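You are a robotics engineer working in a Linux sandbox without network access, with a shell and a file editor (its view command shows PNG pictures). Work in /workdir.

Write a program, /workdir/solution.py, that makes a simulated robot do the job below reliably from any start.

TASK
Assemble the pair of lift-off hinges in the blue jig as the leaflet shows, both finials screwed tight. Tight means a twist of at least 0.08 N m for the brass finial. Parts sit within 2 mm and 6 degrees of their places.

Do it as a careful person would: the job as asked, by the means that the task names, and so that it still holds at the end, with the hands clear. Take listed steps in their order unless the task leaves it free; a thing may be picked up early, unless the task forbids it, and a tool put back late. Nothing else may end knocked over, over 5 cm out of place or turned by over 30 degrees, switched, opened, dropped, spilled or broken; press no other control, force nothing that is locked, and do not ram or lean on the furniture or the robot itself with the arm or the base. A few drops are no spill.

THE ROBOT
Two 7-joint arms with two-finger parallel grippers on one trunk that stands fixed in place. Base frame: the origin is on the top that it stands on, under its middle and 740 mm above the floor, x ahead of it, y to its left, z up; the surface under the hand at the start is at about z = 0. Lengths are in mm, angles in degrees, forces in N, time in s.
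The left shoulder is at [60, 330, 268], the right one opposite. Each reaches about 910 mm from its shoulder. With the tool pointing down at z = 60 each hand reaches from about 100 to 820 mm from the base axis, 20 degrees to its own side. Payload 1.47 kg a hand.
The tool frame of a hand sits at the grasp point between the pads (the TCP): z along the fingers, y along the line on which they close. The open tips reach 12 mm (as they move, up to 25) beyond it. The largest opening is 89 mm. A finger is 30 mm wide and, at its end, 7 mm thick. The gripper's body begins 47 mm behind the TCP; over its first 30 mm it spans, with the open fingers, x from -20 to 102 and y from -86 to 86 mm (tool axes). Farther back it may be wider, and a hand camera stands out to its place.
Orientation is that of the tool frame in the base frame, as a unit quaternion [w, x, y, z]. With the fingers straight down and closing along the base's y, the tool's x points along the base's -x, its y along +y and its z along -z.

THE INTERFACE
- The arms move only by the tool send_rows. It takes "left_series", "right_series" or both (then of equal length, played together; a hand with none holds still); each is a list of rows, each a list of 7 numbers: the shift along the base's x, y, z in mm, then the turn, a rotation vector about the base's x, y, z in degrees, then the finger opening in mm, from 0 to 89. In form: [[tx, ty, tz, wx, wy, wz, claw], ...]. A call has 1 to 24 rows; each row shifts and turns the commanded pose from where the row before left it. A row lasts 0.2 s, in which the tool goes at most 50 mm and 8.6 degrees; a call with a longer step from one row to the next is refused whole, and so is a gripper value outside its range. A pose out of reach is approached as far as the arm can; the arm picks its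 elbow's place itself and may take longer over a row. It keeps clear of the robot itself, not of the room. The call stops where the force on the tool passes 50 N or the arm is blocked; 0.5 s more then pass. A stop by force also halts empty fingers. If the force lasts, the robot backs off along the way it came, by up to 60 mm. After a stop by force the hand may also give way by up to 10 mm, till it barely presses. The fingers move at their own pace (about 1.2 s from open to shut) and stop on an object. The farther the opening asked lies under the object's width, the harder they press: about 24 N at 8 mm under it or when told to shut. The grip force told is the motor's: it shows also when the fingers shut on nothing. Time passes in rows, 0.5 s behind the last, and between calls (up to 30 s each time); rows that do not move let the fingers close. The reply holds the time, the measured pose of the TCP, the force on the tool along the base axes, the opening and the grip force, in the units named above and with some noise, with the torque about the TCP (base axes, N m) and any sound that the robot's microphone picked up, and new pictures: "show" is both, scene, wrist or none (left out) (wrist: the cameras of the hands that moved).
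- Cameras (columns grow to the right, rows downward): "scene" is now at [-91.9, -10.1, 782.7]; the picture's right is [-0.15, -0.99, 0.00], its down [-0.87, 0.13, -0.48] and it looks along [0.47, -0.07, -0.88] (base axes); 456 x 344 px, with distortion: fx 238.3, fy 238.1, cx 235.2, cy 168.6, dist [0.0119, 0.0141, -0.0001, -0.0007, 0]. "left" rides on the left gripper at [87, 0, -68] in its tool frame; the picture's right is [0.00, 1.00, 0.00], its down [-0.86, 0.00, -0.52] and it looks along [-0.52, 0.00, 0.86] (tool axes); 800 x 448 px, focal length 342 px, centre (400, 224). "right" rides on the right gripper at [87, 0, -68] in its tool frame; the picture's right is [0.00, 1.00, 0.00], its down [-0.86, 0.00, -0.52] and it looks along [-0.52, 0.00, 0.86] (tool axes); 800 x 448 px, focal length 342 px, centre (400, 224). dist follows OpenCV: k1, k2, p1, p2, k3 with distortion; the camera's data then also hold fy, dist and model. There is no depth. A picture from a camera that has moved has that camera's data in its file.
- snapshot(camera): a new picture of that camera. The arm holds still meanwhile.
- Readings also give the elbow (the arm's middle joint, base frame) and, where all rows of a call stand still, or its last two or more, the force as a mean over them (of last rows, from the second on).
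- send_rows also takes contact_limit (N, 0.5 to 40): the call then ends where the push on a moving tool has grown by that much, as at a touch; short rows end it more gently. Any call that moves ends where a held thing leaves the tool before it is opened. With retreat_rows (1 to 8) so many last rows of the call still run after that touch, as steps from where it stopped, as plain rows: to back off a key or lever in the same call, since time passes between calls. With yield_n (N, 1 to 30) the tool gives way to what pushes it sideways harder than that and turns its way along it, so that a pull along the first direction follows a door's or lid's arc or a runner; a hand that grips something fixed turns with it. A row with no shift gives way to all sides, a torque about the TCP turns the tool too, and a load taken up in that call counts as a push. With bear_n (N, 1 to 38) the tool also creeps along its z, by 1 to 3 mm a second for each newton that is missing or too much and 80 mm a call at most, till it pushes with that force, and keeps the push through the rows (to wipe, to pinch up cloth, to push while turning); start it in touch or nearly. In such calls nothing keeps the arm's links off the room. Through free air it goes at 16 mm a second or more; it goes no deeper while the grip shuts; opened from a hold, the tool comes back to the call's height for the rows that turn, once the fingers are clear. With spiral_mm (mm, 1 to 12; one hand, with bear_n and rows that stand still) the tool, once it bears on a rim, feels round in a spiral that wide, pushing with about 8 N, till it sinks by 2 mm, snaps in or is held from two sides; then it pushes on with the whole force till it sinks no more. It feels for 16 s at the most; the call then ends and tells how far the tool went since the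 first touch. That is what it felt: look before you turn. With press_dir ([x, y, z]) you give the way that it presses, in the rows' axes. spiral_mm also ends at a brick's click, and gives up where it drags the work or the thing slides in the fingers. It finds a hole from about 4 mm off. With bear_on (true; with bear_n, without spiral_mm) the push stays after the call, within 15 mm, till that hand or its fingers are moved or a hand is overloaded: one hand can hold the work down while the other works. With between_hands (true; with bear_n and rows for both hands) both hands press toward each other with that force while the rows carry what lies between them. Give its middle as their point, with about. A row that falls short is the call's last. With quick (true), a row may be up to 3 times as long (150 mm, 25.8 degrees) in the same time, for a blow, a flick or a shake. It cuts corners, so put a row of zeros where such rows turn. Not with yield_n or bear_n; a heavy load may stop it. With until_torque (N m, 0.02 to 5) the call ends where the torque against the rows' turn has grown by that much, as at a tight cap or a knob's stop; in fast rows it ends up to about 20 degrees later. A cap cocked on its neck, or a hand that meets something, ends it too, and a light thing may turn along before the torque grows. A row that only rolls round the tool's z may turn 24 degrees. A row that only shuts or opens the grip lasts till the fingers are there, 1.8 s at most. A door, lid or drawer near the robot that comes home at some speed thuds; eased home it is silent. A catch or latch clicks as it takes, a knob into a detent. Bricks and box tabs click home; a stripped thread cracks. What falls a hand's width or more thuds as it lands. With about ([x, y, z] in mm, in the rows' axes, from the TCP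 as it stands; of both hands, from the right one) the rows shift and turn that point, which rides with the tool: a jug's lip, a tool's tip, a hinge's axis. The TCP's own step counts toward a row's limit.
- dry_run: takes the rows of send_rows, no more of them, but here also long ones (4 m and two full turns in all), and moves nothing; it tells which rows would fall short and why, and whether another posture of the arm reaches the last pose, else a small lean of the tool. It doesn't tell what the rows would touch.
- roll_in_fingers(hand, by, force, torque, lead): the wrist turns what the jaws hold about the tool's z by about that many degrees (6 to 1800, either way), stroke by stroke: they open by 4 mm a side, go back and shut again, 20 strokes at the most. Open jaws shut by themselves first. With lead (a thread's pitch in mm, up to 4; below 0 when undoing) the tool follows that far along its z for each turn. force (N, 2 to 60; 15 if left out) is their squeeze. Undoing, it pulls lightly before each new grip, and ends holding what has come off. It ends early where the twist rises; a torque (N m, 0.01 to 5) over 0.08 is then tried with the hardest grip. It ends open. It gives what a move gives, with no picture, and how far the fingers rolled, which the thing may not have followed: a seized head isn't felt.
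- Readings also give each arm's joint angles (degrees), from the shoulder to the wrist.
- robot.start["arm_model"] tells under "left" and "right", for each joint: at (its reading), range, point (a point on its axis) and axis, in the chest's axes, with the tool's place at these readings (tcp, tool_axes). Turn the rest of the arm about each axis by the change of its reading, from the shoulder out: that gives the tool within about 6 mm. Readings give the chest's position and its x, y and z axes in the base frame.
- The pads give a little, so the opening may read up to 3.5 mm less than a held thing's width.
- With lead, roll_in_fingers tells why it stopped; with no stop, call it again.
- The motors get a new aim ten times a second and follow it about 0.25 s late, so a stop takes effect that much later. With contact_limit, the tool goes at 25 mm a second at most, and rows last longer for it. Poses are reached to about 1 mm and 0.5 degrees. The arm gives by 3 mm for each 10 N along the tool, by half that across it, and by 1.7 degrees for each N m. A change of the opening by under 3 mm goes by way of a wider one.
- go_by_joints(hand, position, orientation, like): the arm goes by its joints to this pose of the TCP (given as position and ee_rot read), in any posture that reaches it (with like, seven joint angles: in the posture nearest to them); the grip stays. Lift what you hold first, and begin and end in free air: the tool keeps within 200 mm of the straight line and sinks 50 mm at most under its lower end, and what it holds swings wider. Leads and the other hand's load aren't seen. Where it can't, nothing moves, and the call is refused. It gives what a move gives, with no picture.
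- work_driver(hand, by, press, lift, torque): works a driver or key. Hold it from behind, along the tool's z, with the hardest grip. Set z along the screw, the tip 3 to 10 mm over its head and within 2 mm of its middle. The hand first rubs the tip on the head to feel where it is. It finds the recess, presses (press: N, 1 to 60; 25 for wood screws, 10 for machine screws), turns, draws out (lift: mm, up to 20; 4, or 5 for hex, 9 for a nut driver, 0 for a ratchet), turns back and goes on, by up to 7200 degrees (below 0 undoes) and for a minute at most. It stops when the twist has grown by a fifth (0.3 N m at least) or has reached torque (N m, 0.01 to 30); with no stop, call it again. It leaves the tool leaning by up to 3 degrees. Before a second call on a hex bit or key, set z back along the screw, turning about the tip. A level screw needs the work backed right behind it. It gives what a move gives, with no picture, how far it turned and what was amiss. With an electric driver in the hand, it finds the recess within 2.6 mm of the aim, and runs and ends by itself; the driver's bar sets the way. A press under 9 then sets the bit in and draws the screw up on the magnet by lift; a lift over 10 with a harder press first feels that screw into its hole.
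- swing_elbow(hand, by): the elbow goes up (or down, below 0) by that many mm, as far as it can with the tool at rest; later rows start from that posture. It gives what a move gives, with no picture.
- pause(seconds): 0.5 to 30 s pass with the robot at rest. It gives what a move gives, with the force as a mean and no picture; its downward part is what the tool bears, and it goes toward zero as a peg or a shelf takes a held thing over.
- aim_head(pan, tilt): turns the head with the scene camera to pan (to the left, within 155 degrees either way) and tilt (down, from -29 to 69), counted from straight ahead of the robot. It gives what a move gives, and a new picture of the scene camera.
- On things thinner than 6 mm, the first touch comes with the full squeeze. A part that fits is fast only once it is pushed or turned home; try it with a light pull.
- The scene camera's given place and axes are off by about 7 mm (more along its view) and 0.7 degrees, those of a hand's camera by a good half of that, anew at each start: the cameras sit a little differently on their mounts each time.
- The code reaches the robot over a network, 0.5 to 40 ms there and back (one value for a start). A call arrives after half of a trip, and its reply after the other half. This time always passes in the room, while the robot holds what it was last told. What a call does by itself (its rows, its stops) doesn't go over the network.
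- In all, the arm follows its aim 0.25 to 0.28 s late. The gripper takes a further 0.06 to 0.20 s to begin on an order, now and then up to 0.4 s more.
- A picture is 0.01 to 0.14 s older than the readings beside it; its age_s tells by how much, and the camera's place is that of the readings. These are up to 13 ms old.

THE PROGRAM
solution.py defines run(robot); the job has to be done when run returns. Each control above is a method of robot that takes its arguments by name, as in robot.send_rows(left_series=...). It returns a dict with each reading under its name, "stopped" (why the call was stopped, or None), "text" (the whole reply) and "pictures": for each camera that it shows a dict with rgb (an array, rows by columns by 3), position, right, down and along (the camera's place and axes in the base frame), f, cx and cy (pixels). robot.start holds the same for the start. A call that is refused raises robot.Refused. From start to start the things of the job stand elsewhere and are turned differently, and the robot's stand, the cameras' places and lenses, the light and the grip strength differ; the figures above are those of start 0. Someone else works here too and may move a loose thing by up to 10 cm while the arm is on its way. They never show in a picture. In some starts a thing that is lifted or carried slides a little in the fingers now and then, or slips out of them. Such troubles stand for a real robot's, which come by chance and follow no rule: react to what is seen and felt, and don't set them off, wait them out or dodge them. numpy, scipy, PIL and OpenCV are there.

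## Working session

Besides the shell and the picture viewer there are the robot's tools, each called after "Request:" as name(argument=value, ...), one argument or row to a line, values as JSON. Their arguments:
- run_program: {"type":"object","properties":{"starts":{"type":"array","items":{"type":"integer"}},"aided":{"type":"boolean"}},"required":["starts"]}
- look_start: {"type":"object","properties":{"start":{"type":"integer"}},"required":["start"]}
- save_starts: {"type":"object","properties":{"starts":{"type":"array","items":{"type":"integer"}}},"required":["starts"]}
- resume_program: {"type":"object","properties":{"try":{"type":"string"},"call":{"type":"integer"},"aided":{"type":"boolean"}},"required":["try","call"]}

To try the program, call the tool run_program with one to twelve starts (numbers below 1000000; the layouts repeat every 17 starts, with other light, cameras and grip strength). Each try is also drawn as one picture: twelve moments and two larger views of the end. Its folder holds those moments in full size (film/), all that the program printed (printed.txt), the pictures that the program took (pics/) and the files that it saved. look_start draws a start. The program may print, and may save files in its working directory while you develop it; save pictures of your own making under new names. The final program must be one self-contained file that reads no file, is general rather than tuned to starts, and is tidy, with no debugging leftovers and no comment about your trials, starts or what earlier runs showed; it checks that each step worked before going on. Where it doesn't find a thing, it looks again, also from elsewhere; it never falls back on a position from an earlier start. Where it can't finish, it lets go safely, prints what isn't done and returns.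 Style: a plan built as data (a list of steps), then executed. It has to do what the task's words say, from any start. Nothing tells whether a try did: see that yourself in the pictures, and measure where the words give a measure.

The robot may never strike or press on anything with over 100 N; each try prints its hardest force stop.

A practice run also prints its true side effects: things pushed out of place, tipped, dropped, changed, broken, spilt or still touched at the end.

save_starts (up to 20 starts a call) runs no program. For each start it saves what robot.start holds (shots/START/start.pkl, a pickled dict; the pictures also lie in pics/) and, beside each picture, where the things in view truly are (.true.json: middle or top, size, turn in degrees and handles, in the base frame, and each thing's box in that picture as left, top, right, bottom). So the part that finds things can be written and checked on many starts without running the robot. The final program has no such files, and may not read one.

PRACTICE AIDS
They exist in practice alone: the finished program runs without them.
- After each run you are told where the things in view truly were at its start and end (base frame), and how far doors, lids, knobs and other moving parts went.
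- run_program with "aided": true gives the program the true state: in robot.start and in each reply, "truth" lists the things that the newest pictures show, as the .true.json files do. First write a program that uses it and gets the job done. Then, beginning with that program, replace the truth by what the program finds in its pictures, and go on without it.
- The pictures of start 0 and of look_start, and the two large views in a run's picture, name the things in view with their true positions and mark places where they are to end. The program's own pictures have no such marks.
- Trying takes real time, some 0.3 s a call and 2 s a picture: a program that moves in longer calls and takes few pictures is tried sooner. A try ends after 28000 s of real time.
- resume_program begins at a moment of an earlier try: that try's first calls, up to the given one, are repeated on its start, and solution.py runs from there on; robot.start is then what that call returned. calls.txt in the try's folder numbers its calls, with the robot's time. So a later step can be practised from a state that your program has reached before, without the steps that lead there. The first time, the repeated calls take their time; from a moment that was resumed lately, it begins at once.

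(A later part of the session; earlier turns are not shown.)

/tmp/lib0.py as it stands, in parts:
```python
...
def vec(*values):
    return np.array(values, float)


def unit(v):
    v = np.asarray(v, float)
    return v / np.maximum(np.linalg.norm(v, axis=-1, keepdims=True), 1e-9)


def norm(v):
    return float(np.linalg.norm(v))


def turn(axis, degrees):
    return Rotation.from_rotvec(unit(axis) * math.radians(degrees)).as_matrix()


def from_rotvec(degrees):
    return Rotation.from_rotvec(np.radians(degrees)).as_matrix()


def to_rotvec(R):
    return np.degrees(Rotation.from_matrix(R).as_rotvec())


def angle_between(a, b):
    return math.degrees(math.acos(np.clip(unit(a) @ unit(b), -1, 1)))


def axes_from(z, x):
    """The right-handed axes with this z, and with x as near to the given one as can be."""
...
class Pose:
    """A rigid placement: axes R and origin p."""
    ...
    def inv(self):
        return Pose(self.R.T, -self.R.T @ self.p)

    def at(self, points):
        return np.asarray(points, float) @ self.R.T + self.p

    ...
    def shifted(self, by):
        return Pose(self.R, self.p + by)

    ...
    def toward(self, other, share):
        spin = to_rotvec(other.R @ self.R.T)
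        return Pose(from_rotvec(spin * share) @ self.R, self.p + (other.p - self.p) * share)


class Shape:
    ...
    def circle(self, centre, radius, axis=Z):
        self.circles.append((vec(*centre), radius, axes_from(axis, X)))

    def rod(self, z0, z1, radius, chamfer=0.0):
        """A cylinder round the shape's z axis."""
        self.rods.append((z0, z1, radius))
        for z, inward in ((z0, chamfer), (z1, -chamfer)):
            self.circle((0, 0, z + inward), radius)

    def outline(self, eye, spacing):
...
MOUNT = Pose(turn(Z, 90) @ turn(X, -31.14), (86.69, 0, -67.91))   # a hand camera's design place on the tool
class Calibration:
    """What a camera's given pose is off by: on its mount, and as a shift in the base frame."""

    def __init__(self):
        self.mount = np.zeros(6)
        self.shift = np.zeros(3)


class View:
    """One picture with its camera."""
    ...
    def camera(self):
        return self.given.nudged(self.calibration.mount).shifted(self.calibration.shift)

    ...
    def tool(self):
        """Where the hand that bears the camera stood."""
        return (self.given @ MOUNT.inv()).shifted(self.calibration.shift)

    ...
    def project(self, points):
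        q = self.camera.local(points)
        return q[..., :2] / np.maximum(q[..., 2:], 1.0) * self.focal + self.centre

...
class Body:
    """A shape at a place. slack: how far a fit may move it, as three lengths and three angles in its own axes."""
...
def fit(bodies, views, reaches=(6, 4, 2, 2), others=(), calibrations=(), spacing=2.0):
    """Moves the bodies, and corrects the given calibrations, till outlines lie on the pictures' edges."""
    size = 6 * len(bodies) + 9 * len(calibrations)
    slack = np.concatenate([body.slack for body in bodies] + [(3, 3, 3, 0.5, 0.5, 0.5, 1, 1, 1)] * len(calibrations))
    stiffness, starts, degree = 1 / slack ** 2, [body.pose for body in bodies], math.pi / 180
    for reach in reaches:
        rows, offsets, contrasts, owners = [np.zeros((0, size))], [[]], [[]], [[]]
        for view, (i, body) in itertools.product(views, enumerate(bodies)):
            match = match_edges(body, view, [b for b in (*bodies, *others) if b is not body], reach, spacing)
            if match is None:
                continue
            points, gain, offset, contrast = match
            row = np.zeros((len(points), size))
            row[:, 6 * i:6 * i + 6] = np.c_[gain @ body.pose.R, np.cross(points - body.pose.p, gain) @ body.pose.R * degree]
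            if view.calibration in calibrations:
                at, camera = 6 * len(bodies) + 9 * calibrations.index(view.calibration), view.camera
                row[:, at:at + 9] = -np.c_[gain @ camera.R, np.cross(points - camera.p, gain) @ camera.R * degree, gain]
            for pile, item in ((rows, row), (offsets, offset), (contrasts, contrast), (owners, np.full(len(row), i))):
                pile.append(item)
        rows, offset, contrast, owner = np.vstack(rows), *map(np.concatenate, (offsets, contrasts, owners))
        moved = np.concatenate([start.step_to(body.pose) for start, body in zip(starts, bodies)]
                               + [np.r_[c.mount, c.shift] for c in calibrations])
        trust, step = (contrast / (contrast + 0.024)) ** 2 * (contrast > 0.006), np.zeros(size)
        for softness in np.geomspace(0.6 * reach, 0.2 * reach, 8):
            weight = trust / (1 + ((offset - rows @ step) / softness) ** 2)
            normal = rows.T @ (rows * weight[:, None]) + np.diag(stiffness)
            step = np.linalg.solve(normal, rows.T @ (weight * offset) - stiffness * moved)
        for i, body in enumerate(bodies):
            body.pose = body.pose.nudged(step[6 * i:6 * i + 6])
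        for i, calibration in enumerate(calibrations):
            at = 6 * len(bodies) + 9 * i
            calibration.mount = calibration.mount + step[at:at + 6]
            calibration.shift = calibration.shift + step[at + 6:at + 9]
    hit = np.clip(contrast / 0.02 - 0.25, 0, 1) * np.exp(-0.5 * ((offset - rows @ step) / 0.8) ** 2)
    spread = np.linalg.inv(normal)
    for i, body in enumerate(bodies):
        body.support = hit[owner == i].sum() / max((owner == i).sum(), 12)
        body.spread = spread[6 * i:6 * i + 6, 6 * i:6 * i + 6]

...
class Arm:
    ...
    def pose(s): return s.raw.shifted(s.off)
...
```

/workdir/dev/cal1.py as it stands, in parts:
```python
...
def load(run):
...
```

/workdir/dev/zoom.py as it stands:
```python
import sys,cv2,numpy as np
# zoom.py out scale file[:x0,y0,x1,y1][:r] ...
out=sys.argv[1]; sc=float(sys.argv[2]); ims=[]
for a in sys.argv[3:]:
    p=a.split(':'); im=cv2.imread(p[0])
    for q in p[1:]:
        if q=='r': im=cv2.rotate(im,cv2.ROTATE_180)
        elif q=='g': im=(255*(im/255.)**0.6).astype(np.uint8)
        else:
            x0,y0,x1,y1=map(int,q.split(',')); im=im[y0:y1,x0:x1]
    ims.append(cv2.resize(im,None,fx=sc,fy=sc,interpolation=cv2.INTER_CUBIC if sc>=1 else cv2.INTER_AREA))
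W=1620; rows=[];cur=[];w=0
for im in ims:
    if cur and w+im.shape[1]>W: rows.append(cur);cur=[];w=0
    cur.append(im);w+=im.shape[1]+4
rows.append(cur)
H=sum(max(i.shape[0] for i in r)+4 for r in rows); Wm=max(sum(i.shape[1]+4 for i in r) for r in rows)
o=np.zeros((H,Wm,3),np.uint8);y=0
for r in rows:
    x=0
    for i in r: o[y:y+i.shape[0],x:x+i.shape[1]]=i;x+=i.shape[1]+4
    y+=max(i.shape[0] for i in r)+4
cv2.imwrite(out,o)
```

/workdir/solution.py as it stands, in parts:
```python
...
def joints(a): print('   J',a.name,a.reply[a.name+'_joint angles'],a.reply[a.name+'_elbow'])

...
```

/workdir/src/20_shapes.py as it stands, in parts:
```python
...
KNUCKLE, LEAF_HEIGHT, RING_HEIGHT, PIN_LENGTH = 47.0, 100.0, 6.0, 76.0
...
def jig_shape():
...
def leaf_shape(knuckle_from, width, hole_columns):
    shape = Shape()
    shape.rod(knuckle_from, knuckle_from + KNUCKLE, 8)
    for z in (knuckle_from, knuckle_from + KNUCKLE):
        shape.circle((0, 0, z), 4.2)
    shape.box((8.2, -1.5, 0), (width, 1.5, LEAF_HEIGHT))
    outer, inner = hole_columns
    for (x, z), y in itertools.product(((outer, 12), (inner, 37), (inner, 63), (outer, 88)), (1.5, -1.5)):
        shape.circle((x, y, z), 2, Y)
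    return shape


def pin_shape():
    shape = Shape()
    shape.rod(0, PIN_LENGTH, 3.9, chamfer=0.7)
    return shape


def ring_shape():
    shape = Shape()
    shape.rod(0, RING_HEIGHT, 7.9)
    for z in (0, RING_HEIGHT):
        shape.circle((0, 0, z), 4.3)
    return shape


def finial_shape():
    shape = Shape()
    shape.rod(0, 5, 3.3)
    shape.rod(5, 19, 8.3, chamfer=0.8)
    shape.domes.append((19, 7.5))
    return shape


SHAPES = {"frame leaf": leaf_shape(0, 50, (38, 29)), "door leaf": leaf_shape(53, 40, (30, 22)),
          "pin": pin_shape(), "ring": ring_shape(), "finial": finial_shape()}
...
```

```bash
cd /workdir && head -22 runs/014_start0/printed.txt | cut -c1-260; python3 dev/zoom.py /tmp/a.png 1 $(ls runs/014_start0/pics/*_{left,right}.png | head -4)
```

```text
r  t150.0 p[ 381.3 -329.8  250.4] e[1.3 0.2 0.4] er[-0.1  0.1  0.2] F[0.1 0.2 0.5] T[ 0.02 -0.01  0.01] w34.4 g0.1  
l  t154.0 p[ 328.7 -106.8  215.4] e[-1.6 -0.4 -0.9] er[-0.3  0.4  0.1] F[ 0.   0.1 -1.4] T[ 0.04 -0.02 -0.04] w2.6 g21.2  
held [25.78, -0.06, 95.04] [[-1.0, 0.01, 0.029], [0.01, 1.0, 0.0], [-0.029, 0.001, -1.0]]
pin [329.78, -136.69, 22.0] [[1.0, 0.0, 0.002], [0.0, 1.0, -0.003], [-0.002, 0.003, 1.0]]
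0.5919708863526147 0.7574710624146673 0.7181533674930697 0.7669349364373793
l  t157.7 p[ 329.8 -103.6  143.5] e[-0.4  1.4  0.2] er[ 0.   0.3 -0.1] F[ 0.7 -0.1 -0.3] T[0.03 0.03 0.  ] w2.6 g21.2  
l  t159.0 p[ 330.5 -106.8  143.1] e[0.3 1.2 0.8] er[ 0.   0.3 -0.1] F[ 0.5 -0.6 -1.4] T[ 0.01 -0.01  0.01] w2.6 g21.0  
l  t160.2 p[ 330.4 -107.1  141.9] e[ 0.2  0.9 42.6] er[-0.1  0.3 -0.1] F[ 0.7 -0.2  0. ] T[-0.01  0.01 -0.04] w2.6 g21.7 stopped in row 3 (left hand): the force on the tool changed by as much as was asked; the commanded pose now lies on the row's line, as far 
l grip t161.4 p[ 330.7 -106.2  141.7] e[ 0.3  0.9 -0.2] er[0. 0. 0.] F[-0.2 -0.1  1.1] T[-0.01  0.   -0.03] w20.2 g0.1  
l  t162.4 p[ 330.  -107.9  199.5] e[-0.4 -0.8 -2.4] er[-0.2  0.   0. ] F[ 0.   0.5 -0.1] T[0.   0.   0.01] w20.2 g0.1  
l  t165.1 p[329.3 249.5 279.2] e[-0.7 -0.5 -0.8] er[-0.1 -0.2  0.2] F[-0.7  0.3 -0.2] T[0.   0.04 0.01] w20.2 g0.0  
r  t166.7 p[ 447.7 -271.4   84.8] e[ 1.6 -1.9  0.8] er[-0.2  0.5  0.2] F[-0.3  0.2 -0.3] T[-0.04 -0.02  0.01] w34.4 g0.0  
r  t169.2 p[ 448.3 -268.5   33.5] e[ 2.2  1.  -0.5] er[0.  0.3 0.2] F[-0.3 -0.1 -1. ] T[0.03 0.02 0.02] w34.4 g0.1  
r grip t170.5 p[ 448.3 -268.4   33.5] e[ 2.2  1.1 -0.5] er[0.  0.2 0.2] F[-1.   0.1 -0.2] T[0.   0.03 0.01] w17.3 g23.6  
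r  t171.9 p[ 447.9 -266.5  185. ] e[1.8 3.  1. ] er[-0.1  0.2  0.1] F[ 0.6 -0.8  0.4] T[-0.02 -0.04  0.  ] w17.3 g23.4  
r  t174.2 p[ 332.2 -134.4  174.6] e[2.2 2.1 0.6] er[-0.2  0.2  0.1] F[ 0.5  0.9 -1.1] T[0.01 0.02 0.01] w17.3 g23.8  
r  t175.4 p[ 332.2 -135.6  148.5] e[2.2 0.9 1.5] er[-0.2  0.1  0.1] F[0.1 0.1 0.2] T[ 0.01 -0.02  0.  ] w17.3 g23.6  
r  t178.1 p[ 331.7 -136.   136.9] e[1.7 0.5 0.9] er[-0.2  0.1  0.1] F[-1.   0.1 -0.9] T[ 0.01 -0.01 -0.03] w17.3 g23.8  
   T door leaf [271.0, 269.0, 7.0] 69.0 85 [-6.0, 20.0]
   T door leaf [415.0, -66.0, 10.0] 131.0 92 [0.0, 20.0]
   T brass finial [408.0, 295.0, 13.0] -129.0 0 [0.0, 26.0]
   T brass finial [332.0, -137.0, 117.0] 62.0 2 [103.0, 130.0]
```

View /tmp/a.png

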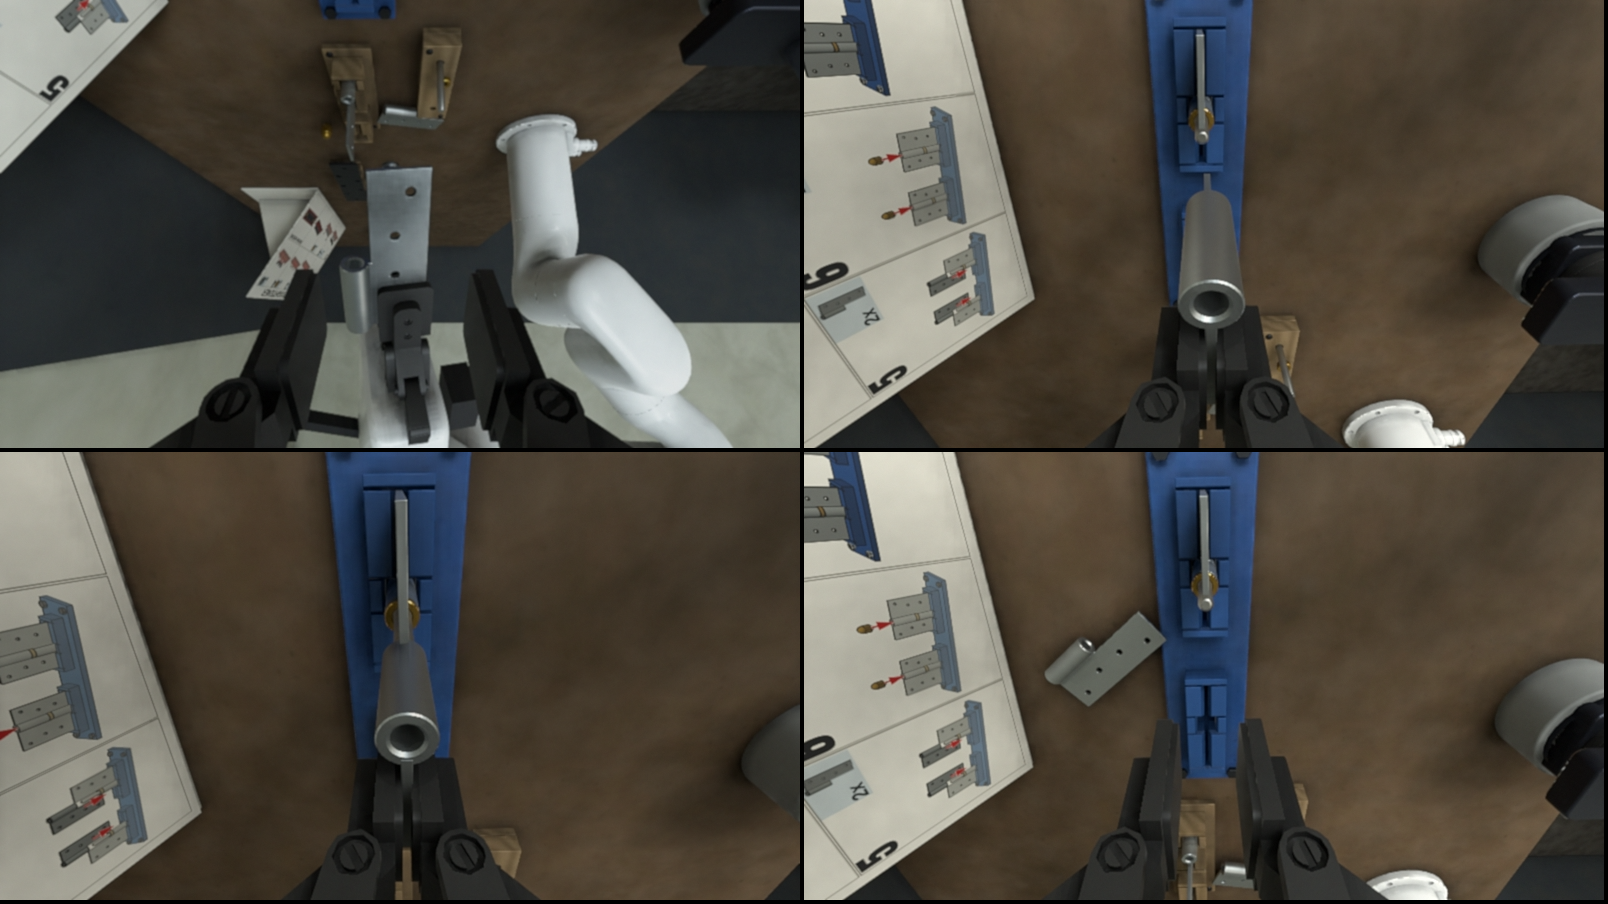

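```bash
cd /workdir && cat src/10_geometry.py src/20_shapes.py src/30_vision.py dev/arm0.py > /tmp/lib0.py && cat > /tmp/f.py <<'EOF'
import sys; sys.path.insert(0,'/tmp')
from lib0 import *
CAL={'left':(vec(-1.96,-1.56,2.28,-0.61,0.17,0.31),vec(-.2,-.1,-.5)),'right':(vec(1.71,-0.05,0.39,-0.17,0.05,-0.14),vec(0,.7,.45))}
def view(run,i):
    e=pickle.load(open(f'runs/{run}/log.pkl','rb'))[i]; c=Calibration(); c.mount,c.shift=CAL[e['cam']]; return View(e['pic'],c,e['opening'])
def rect(v,P,half=11,S=18):
    a,b=np.meshgrid(np.arange(-half,half,1/S),np.arange(half,-half,-1/S))
    px=v.project(P.at(np.dstack([a,b,0*a]))).astype(np.float32)
    im=cv2.remap(v.rgb[...,::-1].copy(),px[...,0],px[...,1],cv2.INTER_CUBIC); im=(255*(im/255.)**0.7).astype(np.uint8)
    for x in range(-10,11):
        cv2.line(im,(int((x+half)*S),int(half*S)-(8 if x%2==0 else 3)),(int((x+half)*S),int(half*S)+(8 if x%2==0 else 3)),(0,0,255),1)
        cv2.line(im,(int(half*S)-(8 if x%2==0 else 3),int((x+half)*S)),(int(half*S)+(8 if x%2==0 else 3),int((x+half)*S)),(0,0,255),1)
    return im
if __name__=='__main__':
    ims=[]
    v=view('011_start0',2); ims.append(rect(v,Pose(None,(330,-136.5,110))))
    v=view('011_start0',3); ims.append(rect(v,Pose(None,(330,-136.5,110))))
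    v=view('014_start0',2); ims.append(rect(v,Pose(None,(330,-136.5,98))))
    ims.append(rect(v,Pose(None,(330,-136.5,63))))
    v=view('009_start0',0); ims.append(rect(v,Pose(None,(247.2,-303,30))))
    v=view('009_start0',1); ims.append(rect(v,Pose(None,(248,-303,30))))
    log=pickle.load(open('runs/008_start0/log.pkl','rb')); print([(i,e['name'],e['cam'],e['pose'][0].round(0).tolist()) for i,e in enumerate(log)])
    v=view('010_start0',7)
    D=Body('d',SHAPES['door leaf'],Pose([[-0.985, -0.17, 0.002], [0.121, -0.691, 0.713], [-0.119, 0.703, 0.701]],[312.73, -57.32, 228.49])); fit([D],[v]); 
    ims.append(rect(v,D.pose@Pose(None,(0,0,53))))
    v=view('010_start0',8); fit([D],[v]); ims.append(rect(v,D.pose@Pose(None,(0,0,53))))
    cv2.imwrite('/tmp/a.png',np.vstack([np.hstack(ims[:4]),np.hstack(ims[4:8])]))
EOF
python3 /tmp/f.py
```

```text
[(0, 'view', 'left', [351.0, 117.0, 187.0]), (1, 'view', 'left', [309.0, 161.0, 201.0]), (2, 'view', 'left', [264.0, 101.0, 167.0]), (3, 'view', 'left', [289.0, 45.0, 201.0]), (4, 'view', 'right', [352.0, -257.0, 185.0]), (5, 'view', 'right', [311.0, -299.0, 202.0]), (6, 'view', 'right', [264.0, -240.0, 166.0]), (7, 'view', 'right', [291.0, -185.0, 202.0]), (8, 'pre', 'right', [351.0, -319.0, 166.0]), (9, 'at', 'right', [352.0, -318.0, 105.0]), (10, 'held', 'right', [352.0, -317.0, 104.0]), (11, 'lifted', 'right', [352.0, -318.0, 160.0]), (12, 'over', 'right', [331.0, -167.0, 128.0]), (13, 'in', 'right', [332.0, -166.0, 107.0]), (14, 'done', 'right', [331.0, -167.0, 157.0]), (15, 'pre', 'right', [246.0, -265.0, 171.0]), (16, 'held', 'right', [246.0, -267.0, 89.0]), (17, 'over', 'right', [329.0, -138.0, 142.0]), (18, 'in', 'right', [330.0, -138.0, 103.0]), (19, 'done', 'right', [330.0, -138.0, 154.0])]
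```

View /tmp/a.png

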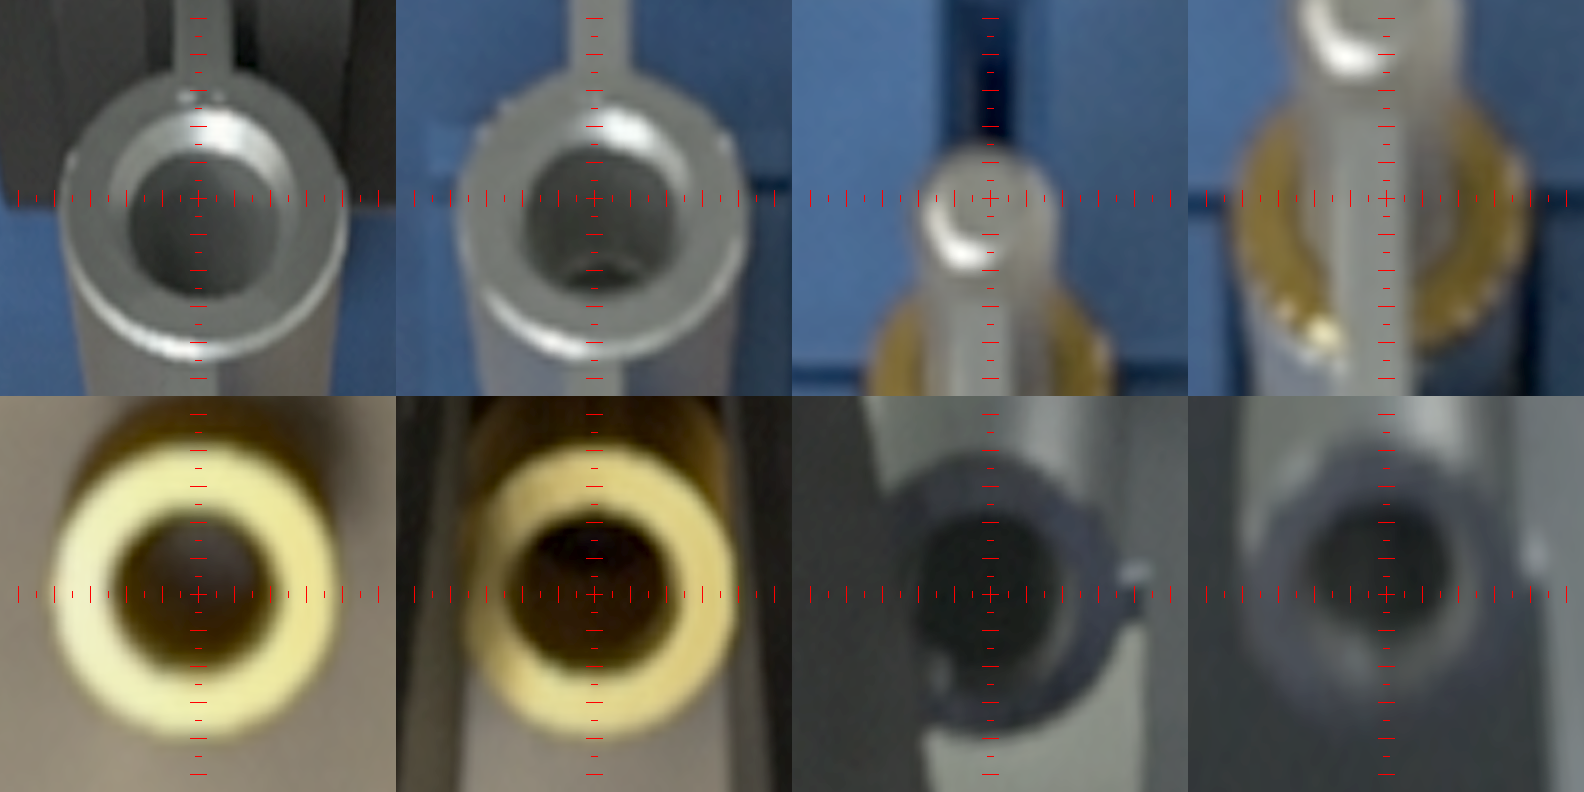

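```bash
cd /workdir && python3 - <<'EOF'
s=open('src/10_geometry.py').read()
s=s.replace('''    def rod(self, z0, z1, radius, chamfer=0.0):
        """A cylinder round the shape's z axis."""
        self.rods.append((z0, z1, radius))
        for z, inward in ((z0, chamfer), (z1, -chamfer)):
            self.circle((0, 0, z + inward), radius)
''','''    def rod(self, z0, z1, radius, rims):
        """A cylinder round the shape's z axis; rims are the circles at both ends, as (radius, depth)."""
        sunk = max(depth for _, depth in rims)
        self.rods.append((z0 + sunk, z1 - sunk, radius))
        for rim, depth in rims:
            self.circle((0, 0, z0 + depth), rim)
            self.circle((0, 0, z1 - depth), rim)
''')
open('src/10_geometry.py','w').write(s)
s=open('src/20_shapes.py').read()
s=s.replace('''    shape.rod(knuckle_from, knuckle_from + KNUCKLE, 8)
    for z in (knuckle_from, knuckle_from + KNUCKLE):
        shape.circle((0, 0, z), 4.2)
''','''    shape.rod(knuckle_from, knuckle_from + KNUCKLE, 8, [(8, 0.5), (7.5, 0), (5.3, 0), (4.2, 1.1)])
''')
s=s.replace("shape.rod(0, PIN_LENGTH, 3.9, chamfer=0.7)","shape.rod(0, PIN_LENGTH, 3.9, [(3.9, 0.9), (3, 0)])")
s=s.replace('''    shape.rod(0, RING_HEIGHT, 7.9)
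    for z in (0, RING_HEIGHT):
        shape.circle((0, 0, z), 4.3)
''','''    shape.rod(0, RING_HEIGHT, 7.9, [(7.9, 0.1), (4.5, 0)])
''')
s=s.replace('''    shape.rod(0, 5, 3.3)
    shape.rod(5, 19, 8.3, chamfer=0.8)
''','''    shape.rod(0, 5, 3.3, [(3, 0)])
    shape.rod(5, 19, 8.3, [(8.3, 0.8)])
''')
open('src/20_shapes.py','w').write(s)
s=open('src/30_vision.py').read()
s=s.replace('''    """What a camera's given pose is off by: on its mount, and as a shift in the base frame."""

    def __init__(self):
        self.mount = np.zeros(6)
        self.shift = np.zeros(3)
''','''    """What a camera's given pose is off by: on its mount, and as a shift against the arm's own readings."""

    def __init__(self):
        self.mount = np.zeros(6)
        self.shift = np.zeros(3)
''')
s=s.replace("9 * len(calibrations)","6 * len(calibrations)").replace("(3, 3, 3, 0.5, 0.5, 0.5, 1, 1, 1)","(3, 3, 3, 0.5, 0.5, 0.5)")
s=s.replace('''at, camera = 6 * len(bodies) + 9 * calibrations.index(view.calibration), view.camera
                row[:, at:at + 9] = -np.c_[gain @ camera.R, np.cross(points - camera.p, gain) @ camera.R * degree, gain]''','''at, camera = 6 * (len(bodies) + calibrations.index(view.calibration)), view.camera
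                row[:, at:at + 6] = -np.c_[gain @ camera.R, np.cross(points - camera.p, gain) @ camera.R * degree]''')
s=s.replace("[np.r_[c.mount, c.shift] for c in calibrations]","[calibration.mount for calibration in calibrations]")
s=s.replace('''        for i, calibration in enumerate(calibrations):
            at = 6 * len(bodies) + 9 * i
            calibration.mount = calibration.mount + step[at:at + 6]
            calibration.shift = calibration.shift + step[at + 6:at + 9]
''','''        for i, calibration in enumerate(calibrations, len(bodies)):
            calibration.mount = calibration.mount + step[6 * i:6 * i + 6]
''')
open('src/30_vision.py','w').write(s)
EOF
cat > src/50_arm.py <<'EOF'


# ---------------------------------------------------------------- one arm

DOWN = np.diag([-1.0, 1, -1])
SHOULDER = vec(60, 330, 268)


class Trouble(Exception):
    """Something did not go as planned."""


def attitude(yaw, lean=0.0):
    """Tool axes with the fingers down, turned by yaw, and leaning so that they point to the camera's side."""
    return turn(Z, yaw) @ turn(Y, lean) @ DOWN


def swing_and_twist(R):
    """Tool axes as a rotation vector that tips the fingers from the vertical, and a yaw."""
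    swing = unit(np.cross(-Z, R[:, 2])) * angle_between(-Z, R[:, 2])
    level = from_rotvec(-swing) @ R @ DOWN
    return swing, math.degrees(math.atan2(level[1, 0], level[0, 0]))


class Arm:
    def __init__(self, robot, name):
        self.robot, self.name, self.side = robot, name, 1 if name == "left" else -1
        self.calibration, self.camera_gaps = Calibration(), []
        self.load, self.hold = None, None      # the body in the fingers, and its pose in the tool's axes
        self.read(robot.start)
        self.aim, self.claw = self.pose, min(self.opening, 89.0)

    def read(self, reply):
        w, x, y, z = reply[self.name + "_ee_rot"]
        self.pose = Pose(Rotation.from_quat([x, y, z, w]).as_matrix(), reply[self.name + "_position"])
        self.opening, self.joints = reply[self.name + "_width"], reply[self.name + "_joint angles"]
        self.elbow, self.stopped = vec(*reply[self.name + "_elbow"]), reply["stopped"]
        if self.load:
            self.load.pose = self.pose @ self.hold

    def bearing(self, pose):
        """How far the wrist stands to the inner side, seen from the shoulder."""
        wrist = pose.at((0, 0, -270)) * (1, self.side, 1) - SHOULDER
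        return math.degrees(math.atan2(-wrist[1], wrist[0]))

    def sweep(self, path, step=40.0, spin=8.0, other_way=False):
        """The poses, one for each row, along a path. Wide turns go the way that the last joint has room for."""
        poses, roll = [self.aim], self.joints[6]
        for goal in path:
            start = poses[-1]
            (swing, yaw), (end_swing, end_yaw) = swing_and_twist(start.R), swing_and_twist(goal.R)
            roll += 0.6 * (self.bearing(goal) - self.bearing(start))
            twist = (end_yaw - yaw + 180) % 360 - 180
            if abs(twist) > 25:
                ways = sorted((twist, twist - math.copysign(360, twist)), key=lambda way: abs(roll + self.side * way))
                twist = ways[other_way]
            roll += self.side * twist
            count = max(1, math.ceil(norm(goal.p - start.p) / step), math.ceil(math.hypot(norm(end_swing - swing), twist) / spin))
            for share in np.arange(1, count + 1) / count:
                R = from_rotvec(swing + (end_swing - swing) * share) @ attitude(yaw + twist * share)
                poses.append(Pose(R, start.p + (goal.p - start.p) * share))
        return poses[1:]

    def rows(self, poses):
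        return [[*map(float, b.p - a.p), *map(float, to_rotvec(b.R @ a.R.T)), float(self.claw)]
                for a, b in zip([self.aim, *poses], poses)]

    def can_follow(self, poses):
        corners = poses[::-math.ceil(len(poses) / 24)][::-1]
        try:
            return "every row is in reach" in self.robot.dry_run(**{self.name + "_series": self.rows(corners)})["text"]
        except self.robot.Refused:
            return False

    def follow(self, poses, **options):
        """Sends the rows. Tells whether all of them ran."""
        for first in range(0, len(poses), 24):
            batch = poses[first:first + 24]
            self.read(self.robot.send_rows(**{self.name + "_series": self.rows(batch)}, **options))
            self.aim = self.pose if self.stopped or "bear_n" in options else batch[-1]
            if self.load and self.opening < 1.2:
                raise Trouble(f"the {self.load.kind} has slipped out of the {self.name} hand")
            if self.stopped:
                return False
        return True

    def move(self, *path, step=40.0):
        if not self.follow(self.sweep(path, step)):
            raise Trouble(self.stopped)

    def feel(self, goal, force, step=3.0):
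        """Goes slowly toward goal. Tells whether a touch ended the way."""
        return not self.follow(self.sweep([goal], step, 2.0), contact_limit=force)

    def creep(self, goal, force=6.0, step=5.0):
        """A slow move through free air, after which the aim is corrected by what the arm really did."""
        if self.feel(goal, force, step):
            raise Trouble(f"the {self.name} hand met something on its way")
        self.aim = self.aim.toward(self.pose, 0.7)

    def grip(self, opening):
        self.claw = opening
        self.follow([self.aim])

    def look(self):
        view = View(self.robot.snapshot(camera=self.name)["pictures"][self.name], self.calibration, self.opening)
        self.camera_gaps.append(self.pose.p - (view.given @ MOUNT.inv()).p)
        self.calibration.shift = np.mean(self.camera_gaps, axis=0)
        return view
EOF
cat > dev/trace.py <<'EOF'

# ---- development tracing (not part of the final program)
import pickle, time
np.set_printoptions(suppress=True, precision=2, linewidth=200)
LOG=[]
_follow=Arm.follow
def follow(s,poses,**k):
    try: return _follow(s,poses,**k)
    finally:
        r=s.last; e=s.pose.p-poses[-1].p; sw,tw=swing_and_twist(s.pose.R)
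        print(f"   {s.name[0]} t{r['time']} n{len(poses)} p{np.round(s.pose.p,1)} y{tw*s.side%360:.0f} l{norm(sw):.0f} e{np.round(e,1)} F{r[s.name+'_wrist_force']} w{s.opening} j7 {s.joints[6]:.0f} el{s.elbow[2]:.0f}",k or '',(s.stopped or '')[:150],{a:b for a,b in r.items() if not a.startswith(('left','right','chest','head','time','text','pictures','truth','stopped'))} or '')
Arm.follow=follow
_read=Arm.read
def read(s,r): s.last=r; _read(s,r)
Arm.read=read
_View=View.__init__
def vinit(s,picture,calibration,opening=None):
    _View(s,picture,calibration,opening); s.index=len(LOG)
    LOG.append(dict(pic=picture,cal=calibration,opening=opening))
View.__init__=vinit
def savelog(**extra):
    pickle.dump(dict(views=[dict(pic=e['pic'],opening=e['opening'],mount=e['cal'].mount,shift=e['cal'].shift,cam=id(e['cal'])) for e in LOG],**extra),open('log.pkl','wb'))
def show(n,P): print(n,P.p.round(2).tolist(),P.R.round(3).tolist())
def brief(r): return ' | '.join(l for l in r['text'].splitlines() if not l.startswith(('left_','chest','head','right_joint','right_elbow','right joints','left joints')))
def truth(robot,names=None):
    r=robot.snapshot(camera='scene')
    for t in r.get('truth',[]):
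        if names is None or any(n in t['name'] for n in names): print('   T',t['name'],t['centre'],t['yaw'],t['tilt'],t['foot_top_z'])
EOF
cat > dev/mk.sh <<'EOF'
cd /workdir; cat src/[1-5]*.py dev/trace.py dev/$1.py > solution.py; cat src/[1-5]*.py > /tmp/lib0.py
EOF
cat > dev/e12.py <<'EOF'
def run(robot):
    L,R=Arm(robot,'left'),Arm(robot,'right')
    L.calibration.mount=vec(-1.96,-1.56,2.28,-0.61,0.17,0.31); L.camera_gaps=[vec(-.2,-.1,-.5)]*9
    R.calibration.mount=vec(1.71,-0.05,0.39,-0.17,0.05,-0.14); R.camera_gaps=[vec(0,.7,.45)]*9
    J=Pose(None,(330,-70.5,0)); jig=Body('jig',jig_shape(),J)
    L.claw=0; R.claw=34
    R.move(Pose(attitude(-90),(380,-330,250)))
    held=Pose(axes_from(vec(0.009,0.005,-1),vec(-1,0.004,-0.009)),(26.2,-0.3,96.5))
    goal=J@Pose(turn(Z,90),(0,-66,10))
    T=goal@held.inv()
    L.move(Pose(attitude(135),(320,0,300)),T.shifted(vec(0,3,110)))
    L.creep(T.shifted(vec(0,3,75)))
    v=L.look()
    fr=Body('frame',SHAPES['frame leaf'],J@Pose(turn(Z,-90),(0,-66,10)),(1,1,.01,1,1,2))
    pin=Body('pin',SHAPES['pin'],J@Pose(None,(0,-66,22)),(1,1,.01,1,1,.01))
    ring=Body('ring',SHAPES['ring'],J@Pose(None,(0,-66,57)),(1,1,.01,1,1,.01))
    D=Body('door',SHAPES['door leaf'],v.tool@held,(2,.5,2,.5,2,.5))
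    fit([D,pin,ring,fr],[v],(4,2,2),others=[jig],spacing=1.0); held=v.tool.inv()@D.pose; show('held',held); show('pin',pin.pose); print(D.support,pin.support,ring.support,fr.support, np.sqrt(np.diag(D.spread)))
    T=goal@held.inv()
    L.creep(T.shifted(vec(0,3,42))); L.creep(T.shifted(vec(0,0,40)));  L.creep(T.shifted(vec(0,0,37.5)))
    L.feel(T.shifted(vec(0,0,-5)),12)
    if L.pose.p[2]>T.p[2]+3: print('not seated'); return
    L.grip(20); L.move(L.aim.shifted(60*Z)); L.look(); L.move(Pose(attitude(90),(330,250,280)))
    O=attitude(-90); g=vec(446.1,-269.5,25+9)
    R.move(Pose(O,g+vec(0,0,50))); R.creep(Pose(O,g+22*Z)); R.creep(Pose(O,g)); R.grip(0); hold=R.pose.inv()@Pose(None,(446.1,-269.5,0)); show('hold',hold); R.move(R.aim.shifted(150*Z))
    T=Pose(attitude(-90),J.at((0,-66,110+34))+hold.p[0]*-Y)
    R.move(T.shifted(vec(0,0,30))); R.creep(T.shifted(12*Z)); R.creep(T.shifted(3*Z))
    R.feel(T.shifted(-8*Z),5,1)
    R.look(); truth(robot,['finial','door'])
    for i in range(5):
        r=robot.roll_in_fingers(hand='right',by=360,lead=1.25,torque=0.12); R.read(r); print(brief(r)); truth(robot,['finial'])
        if r['stopped']: break
    R.look()
    savelog()
EOF
sh dev/mk.sh e12
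```

```text
(no output)
```

Request:
resume_program(
  try="runs/010_start0",
  call=129,
  aided=true,
)

```text
start 0: the program ran to its end; ended at 279 s after 32 calls; force stops 0; side effects: none; picture: runs/015_start0/film.png
truly, at the start (base frame, mm): frame leaf middle [350.0, 169.0, 58.0], turned 90.0 degrees; steel pivot pin middle [245.0, 125.0, 46.0], turned -90.0 degrees; door leaf middle [271.0, 269.0, 7.0], turned 69.0 degrees; frame leaf middle [350.0, -309.0, 58.0], turned -90.0 degrees; steel pivot pin middle [245.0, -265.0, 46.0], turned -90.0 degrees; door leaf middle [373.0, -471.0, 5.0], turned -67.0 degrees; brass finial middle [408.0, 295.0, 13.0], turned -129.0 degrees; brass finial middle [446.0, -269.0, 13.0], turned 63.0 degrees; leaflet middle [590.0, -154.0, 133.0], turned -95.0 degrees
truly, at the end (base frame, mm): frame leaf middle [350.0, 169.0, 58.0], turned 90.0 degrees; steel pivot pin middle [245.0, 125.0, 46.0], turned -90.0 degrees; brass bearing ring middle [237.0, 155.0, 27.0], turned -97.0 degrees; door leaf middle [271.0, 269.0, 7.0], turned 69.0 degrees; frame leaf middle [330.0, -157.0, 60.0], turned -90.0 degrees; steel pivot pin middle [330.0, -136.0, 60.0], turned -89.0 degrees; brass bearing ring middle [330.0, -136.0, 60.0], turned -105.0 degrees; door leaf middle [330.0, -120.0, 60.0], turned 90.0 degrees; brass finial middle [408.0, 295.0, 13.0], turned -129.0 degrees; brass finial middle [330.0, -136.0, 118.0], turned -117.0 degrees; leaflet middle [590.0, -154.0, 133.0], turned -95.0 degrees; grooved roller middle [310.0, 460.0, 9.0], turned -90.0 degrees; grooved roller middle [242.0, 495.0, 9.0], turned -90.0 degrees; black bridge plate middle [400.0, 520.0, 21.0], turned -90.0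 degrees; grooved roller middle [310.0, 530.0, 9.0], turned -90.0 degrees; grooved roller middle [242.0, 565.0, 9.0], turned -90.0 degrees
-135.5  155.8] y90 l0 e[ 1.  -0.6 -0.2] F[0.4, 0.9, -0.2] w16.8 j7 -37 el546 {'contact_limit': 6.0}  
   r t180.6 n2 p[ 330.2 -135.5  147.3] y90 l0 e[ 0.2 -0.6  0.3] F[-0.4, -0.3, -0.8] w16.8 j7 -37 el549 {'contact_limit': 6.0}  
   r t182.9 n12 p[ 330.7 -134.9  143.2] y90 l0 e[ 0.7 -0.   7.2] F[0.9, -0.4, 0.1] w16.8 j7 -38 el548 {'contact_limit': 5} stopped in row 9 (right hand): the force on the tool changed by as much as was asked; the commanded pose now lies on the row's line, as far along as t 
   T door leaf [271.0, 269.0, 7.0] 69.0 85 [-6.0, 20.0]
   T door leaf [330.0, -120.0, 60.0] 90.0 0 [10.0, 110.0]
   T brass finial [408.0, 295.0, 13.0] -129.0 0 [0.0, 26.0]
   T brass finial [331.0, -136.0, 122.0] 62.0 0 [109.0, 135.0]
time: 201.7 | right_position: [330.0, -135.9, 142.0] | right_ee_rot: [-0.004, -0.705, 0.709, 0.0] | right_wrist_force: [-0.5, 0.4, -0.4] | right_mean force: [-0.01, -0.08, 0.01] | right_ft_torque: [0.01, 0.0, -0.02] | right_width: 25.4 | right_finger_force: 0.1 | fingers rolled: 360.0 | strokes: 3
   T brass finial [408.0, 295.0, 13.0] -129.0 0 [0.0, 26.0]
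   T brass finial [330.0, -136.0, 121.0] 62.0 0 [108.0, 134.0]
time: 228.6 | right_position: [329.8, -136.8, 140.6] | right_ee_rot: [-0.002, -0.705, 0.71, 0.002] | right_wrist_force: [0.4, 0.2, -0.3] | right_mean force: [0.11, -0.14, -0.06] | right_ft_torque: [-0.04, 0.0, 0.01] | right_width: 25.4 | right_finger_force: 0.0 | fingers rolled: 360.0 | strokes: 3
   T brass finial [408.0, 295.0, 13.0] -129.0 0 [0.0, 26.0]
   T brass finial [330.0, -136.0, 120.0] 62.0 0 [107.0, 133.0]
time: 255.5 | right_position: [329.7, -135.2, 140.2] | right_ee_rot: [-0.002, -0.703, 0.711, 0.004] | right_wrist_force: [-0.6, 0.5, -0.2] | right_mean force: [0.27, -0.14, -0.02] | right_ft_torque: [0.0, 0.01, 0.03] | right_width: 25.4 | right_finger_force: 0.2 | fingers rolled: 360.0 | strokes: 3
   T brass finial [408.0, 295.0, 13.0] -129.0 0 [0.0, 26.0]
   T brass finial [329.0, -136.0, 119.0] 62.0 0 [106.0, 132.0]
time: 279.2 | right_position: [329.8, -135.5, 139.5] | right_ee_rot: [-0.001, 0.94, -0.341, -0.004] | right_wrist_force: [-0.2, -0.4, -0.6] | right_mean force: [0.25, -0.15, -0.01] | right_ft_torque: [0.02, -0.01, 0.01] | right_width: 25.4 | right_finger_force: 0.0 | fingers rolled: 170.0 | strokes: 3 | stopped: the twist at the wrist rose to the torque asked for
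   T brass finial [408.0, 295.0, 13.0] -129.0 0 [0.0, 26.0]
   T brass finial [330.0, -136.0, 118.0] -117.0 0 [105.0, 131.0]
```

```bash
cd /workdir; cat runs/015_start0/printed.txt | cut -c1-420
```

```text
   r t149.2 n24 p[ 381.1 -328.5  248.8] y90 l0 e[ 1.1  1.5 -1.2] F[-0.5, 0.2, 0.1] w34.4 j7 -62 el506   
   l t153.3 n14 p[ 331.3 -103.9  216.1] y90 l1 e[ 1.   2.5 -0.2] F[-0.5, -0.3, -1.8] w2.6 j7 -24 el546   
   l t155.2 n7 p[ 329.8 -105.2  181.2] y90 l1 e[-0.5  1.2 -0.1] F[0.5, -0.5, -2.2] w2.6 j7 -22 el541 {'contact_limit': 6.0}  
held [25.56, -0.0, 94.4] [[-0.999, 0.011, 0.032], [0.011, 1.0, -0.0], [-0.032, 0.0, -0.999]]
pin [329.65, -136.63, 22.0] [[1.0, -0.0, 0.005], [-0.0, 1.0, 0.001], [-0.005, -0.001, 1.0]]
0.5811932624441525 0.6674291854436977 0.6835347570195702 0.757568671242406 [0.34 0.12 0.32 0.08 0.29 0.18]
   l t157.4 n8 p[ 329.8 -104.2  145.3] y89 l2 e[-0.5  0.7 -0.2] F[0.7, -0.1, -0.3] w2.6 j7 -20 el536 {'contact_limit': 6.0}  
   l t158.3 n1 p[ 330.6 -107.1  144. ] y89 l2 e[0.3 0.8 0.5] F[0.5, -0.5, -1.4] w2.6 j7 -20 el532 {'contact_limit': 6.0}  
   l t159.1 n1 p[ 330.2 -108.1  141.2] y90 l1 e[-0.1 -0.2  0.2] F[-0.3, 0.8, -0.4] w2.6 j7 -19 el532 {'contact_limit': 6.0}  
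   l t162.6 n15 p[ 330.6 -109.5  103.3] y89 l2 e[ 0.3 -1.6  4.8] F[-1.9, 3.3, 9.3] w2.6 j7 -16 el520 {'contact_limit': 12}  
   l t163.9 n1 p[ 330.6 -109.4  103.4] y90 l2 e[ 0.3 -1.5  4.9] F[0.0, 0.5, 0.6] w20.2 j7 -16 el520   
   l t165.6 n2 p[ 329.7 -109.5  158.7] y90 l2 e[-0.6 -1.6  0.2] F[-0.7, -0.1, 1.4] w20.2 j7 -21 el535   
   l t168.1 n10 p[329.7 249.3 278. ] y90 l1 e[-0.3 -0.7 -2. ] F[0.0, 1.3, 0.3] w20.2 j7 -85 el522   
   r t169.8 n5 p[ 447.3 -266.2   83.4] y90 l0 e[ 1.2  3.3 -0.6] F[-0.1, 0.0, 0.3] w34.4 j7 -81 el563   
   r t171.7 n6 p[ 445.3 -268.2   55.2] y90 l0 e[-0.8  1.3 -0.8] F[-0.7, -0.4, 0.7] w34.4 j7 -95 el552 {'contact_limit': 6.0}  
   r t173.2 n5 p[ 445.8 -267.9   33.7] y90 l0 e[-0.3  1.6 -0.3] F[-0.4, -0.2, 0.7] w34.4 j7 -101 el539 {'contact_limit': 6.0}  
   r t174.5 n1 p[ 445.8 -267.9   33.6] y90 l0 e[-0.1  0.5 -0.2] F[-0.4, 0.2, -0.2] w16.8 j7 -101 el539   
hold [-1.6, 0.2, 33.6] [[-0.006, 1.0, -0.0], [1.0, 0.006, 0.003], [0.003, 0.0, -1.0]]
   r t176.1 n4 p[ 446.7 -268.   184.5] y90 l0 e[0.8 0.4 0.7] F[0.0, 0.1, -0.4] w16.8 j7 -61 el544   
   r t178.4 n5 p[ 330.  -137.3  174.9] y90 l0 e[ 0.  -2.4  0.9] F[-1.0, -0.4, -0.9] w16.8 j7 -37 el540   
   r t179.7 n4 p[ 331.  -135.5  155.8] y90 l0 e[ 1.  -0.6 -0.2] F[0.4, 0.9, -0.2] w16.8 j7 -37 el546 {'contact_limit': 6.0}  
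   r t180.6 n2 p[ 330.2 -135.5  147.3] y90 l0 e[ 0.2 -0.6  0.3] F[-0.4, -0.3, -0.8] w16.8 j7 -37 el549 {'contact_limit': 6.0}  
   r t182.9 n12 p[ 330.7 -134.9  143.2] y90 l0 e[ 0.7 -0.   7.2] F[0.9, -0.4, 0.1] w16.8 j7 -38 el548 {'contact_limit': 5} stopped in row 9 (right hand): the force on the tool changed by as much as was asked; the commanded pose now lies on the row's line, as far along as t 
   T door leaf [271.0, 269.0, 7.0] 69.0 85 [-6.0, 20.0]
   T door leaf [330.0, -120.0, 60.0] 90.0 0 [10.0, 110.0]
   T brass finial [408.0, 295.0, 13.0] -129.0 0 [0.0, 26.0]
   T brass finial [331.0, -136.0, 122.0] 62.0 0 [109.0, 135.0]
time: 201.7 | right_position: [330.0, -135.9, 142.0] | right_ee_rot: [-0.004, -0.705, 0.709, 0.0] | right_wrist_force: [-0.5, 0.4, -0.4] | right_mean force: [-0.01, -0.08, 0.01] | right_ft_torque: [0.01, 0.0, -0.02] | right_width: 25.4 | right_finger_force: 0.1 | fingers rolled: 360.0 | strokes: 3
   T brass finial [408.0, 295.0, 13.0] -129.0 0 [0.0, 26.0]
   T brass finial [330.0, -136.0, 121.0] 62.0 0 [108.0, 134.0]
time: 228.6 | right_position: [329.8, -136.8, 140.6] | right_ee_rot: [-0.002, -0.705, 0.71, 0.002] | right_wrist_force: [0.4, 0.2, -0.3] | right_mean force: [0.11, -0.14, -0.06] | right_ft_torque: [-0.04, 0.0, 0.01] | right_width: 25.4 | right_finger_force: 0.0 | fingers rolled: 360.0 | strokes: 3
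   T brass finial [408.0, 295.0, 13.0] -129.0 0 [0.0, 26.0]
   T brass finial [330.0, -136.0, 120.0] 62.0 0 [107.0, 133.0]
time: 255.5 | right_position: [329.7, -135.2, 140.2] | right_ee_rot: [-0.002, -0.703, 0.711, 0.004] | right_wrist_force: [-0.6, 0.5, -0.2] | right_mean force: [0.27, -0.14, -0.02] | right_ft_torque: [0.0, 0.01, 0.03] | right_width: 25.4 | right_finger_force: 0.2 | fingers rolled: 360.0 | strokes: 3
   T brass finial [408.0, 295.0, 13.0] -129.0 0 [0.0, 26.0]
   T brass finial [329.0, -136.0, 119.0] 62.0 0 [106.0, 132.0]
time: 279.2 | right_position: [329.8, -135.5, 139.5] | right_ee_rot: [-0.001, 0.94, -0.341, -0.004] | right_wrist_force: [-0.2, -0.4, -0.6] | right_mean force: [0.25, -0.15, -0.01] | right_ft_torque: [0.02, -0.01, 0.01] | right_width: 25.4 | right_finger_force: 0.0 | fingers rolled: 170.0 | strokes: 3 | stopped: the twist at the wrist rose to the torque asked for
   T brass finial [408.0, 295.0, 13.0] -129.0 0 [0.0, 26.0]
   T brass finial [330.0, -136.0, 118.0] -117.0 0 [105.0, 131.0]
```

```bash
cd /workdir && cat > dev/e13.py <<'EOF'
def run(robot):
    Arm.follow=_follow
    R=Arm(robot,'right'); L=Arm(robot,'left')
    L.move(Pose(attitude(90),(300,380,300)))
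    def p(t): print(t,(R.pose.p-R.aim.p).round(1),to_rotvec(R.pose.R@R.aim.R.T).round(1),R.elbow.round(0),R.last['time'])
    R.move(Pose(attitude(-90),(440,-270,200))); p('fast')
    for i in range(6): R.follow([R.aim.shifted(vec(0,0,-0.01))]*1); p('tiny')
    for i in range(3): R.follow([R.aim.shifted(vec(0,0,-0.01*k)) for k in range(1,9)]); p('tiny8')
    for i in range(8): R.follow([R.aim.shifted(vec(0.3,0,0))]); p('x.3')
    for i in range(8): R.follow([R.aim.shifted(vec(0,0.6,0))]); p('y.6')
    for i in range(6): R.follow(R.sweep([R.aim.shifted(vec(0,0,-4))],4),contact_limit=6); p('z4/1')
    for i in range(6): R.follow(R.sweep([R.aim.shifted(vec(0,0,4))],0.5),contact_limit=6); p('z4/8')
    for k,q in enumerate([(330,-137,200),(245,-265,200),(350,-320,200),(330,-100,200),(440,-400,200),(330,-137,200)]):
        R.move(Pose(attitude(-90),q)); p('fast')
        R.follow(R.sweep([R.aim.shifted(vec(0,0,-20))],5),contact_limit=6); p('  z20/4')
        R.follow(R.sweep([R.aim.shifted(vec(0,0,-10))],1),contact_limit=6); p('  z10/10')
        R.follow(R.sweep([R.aim.shifted(vec(0,0,-10))],1),contact_limit=6); p('  z10/10')
        R.follow(R.sweep([R.aim.shifted(vec(0,0,-3))],1),contact_limit=6); p('  z3/3')
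EOF
sh dev/mk.sh e13
```

```text
(no output)
```

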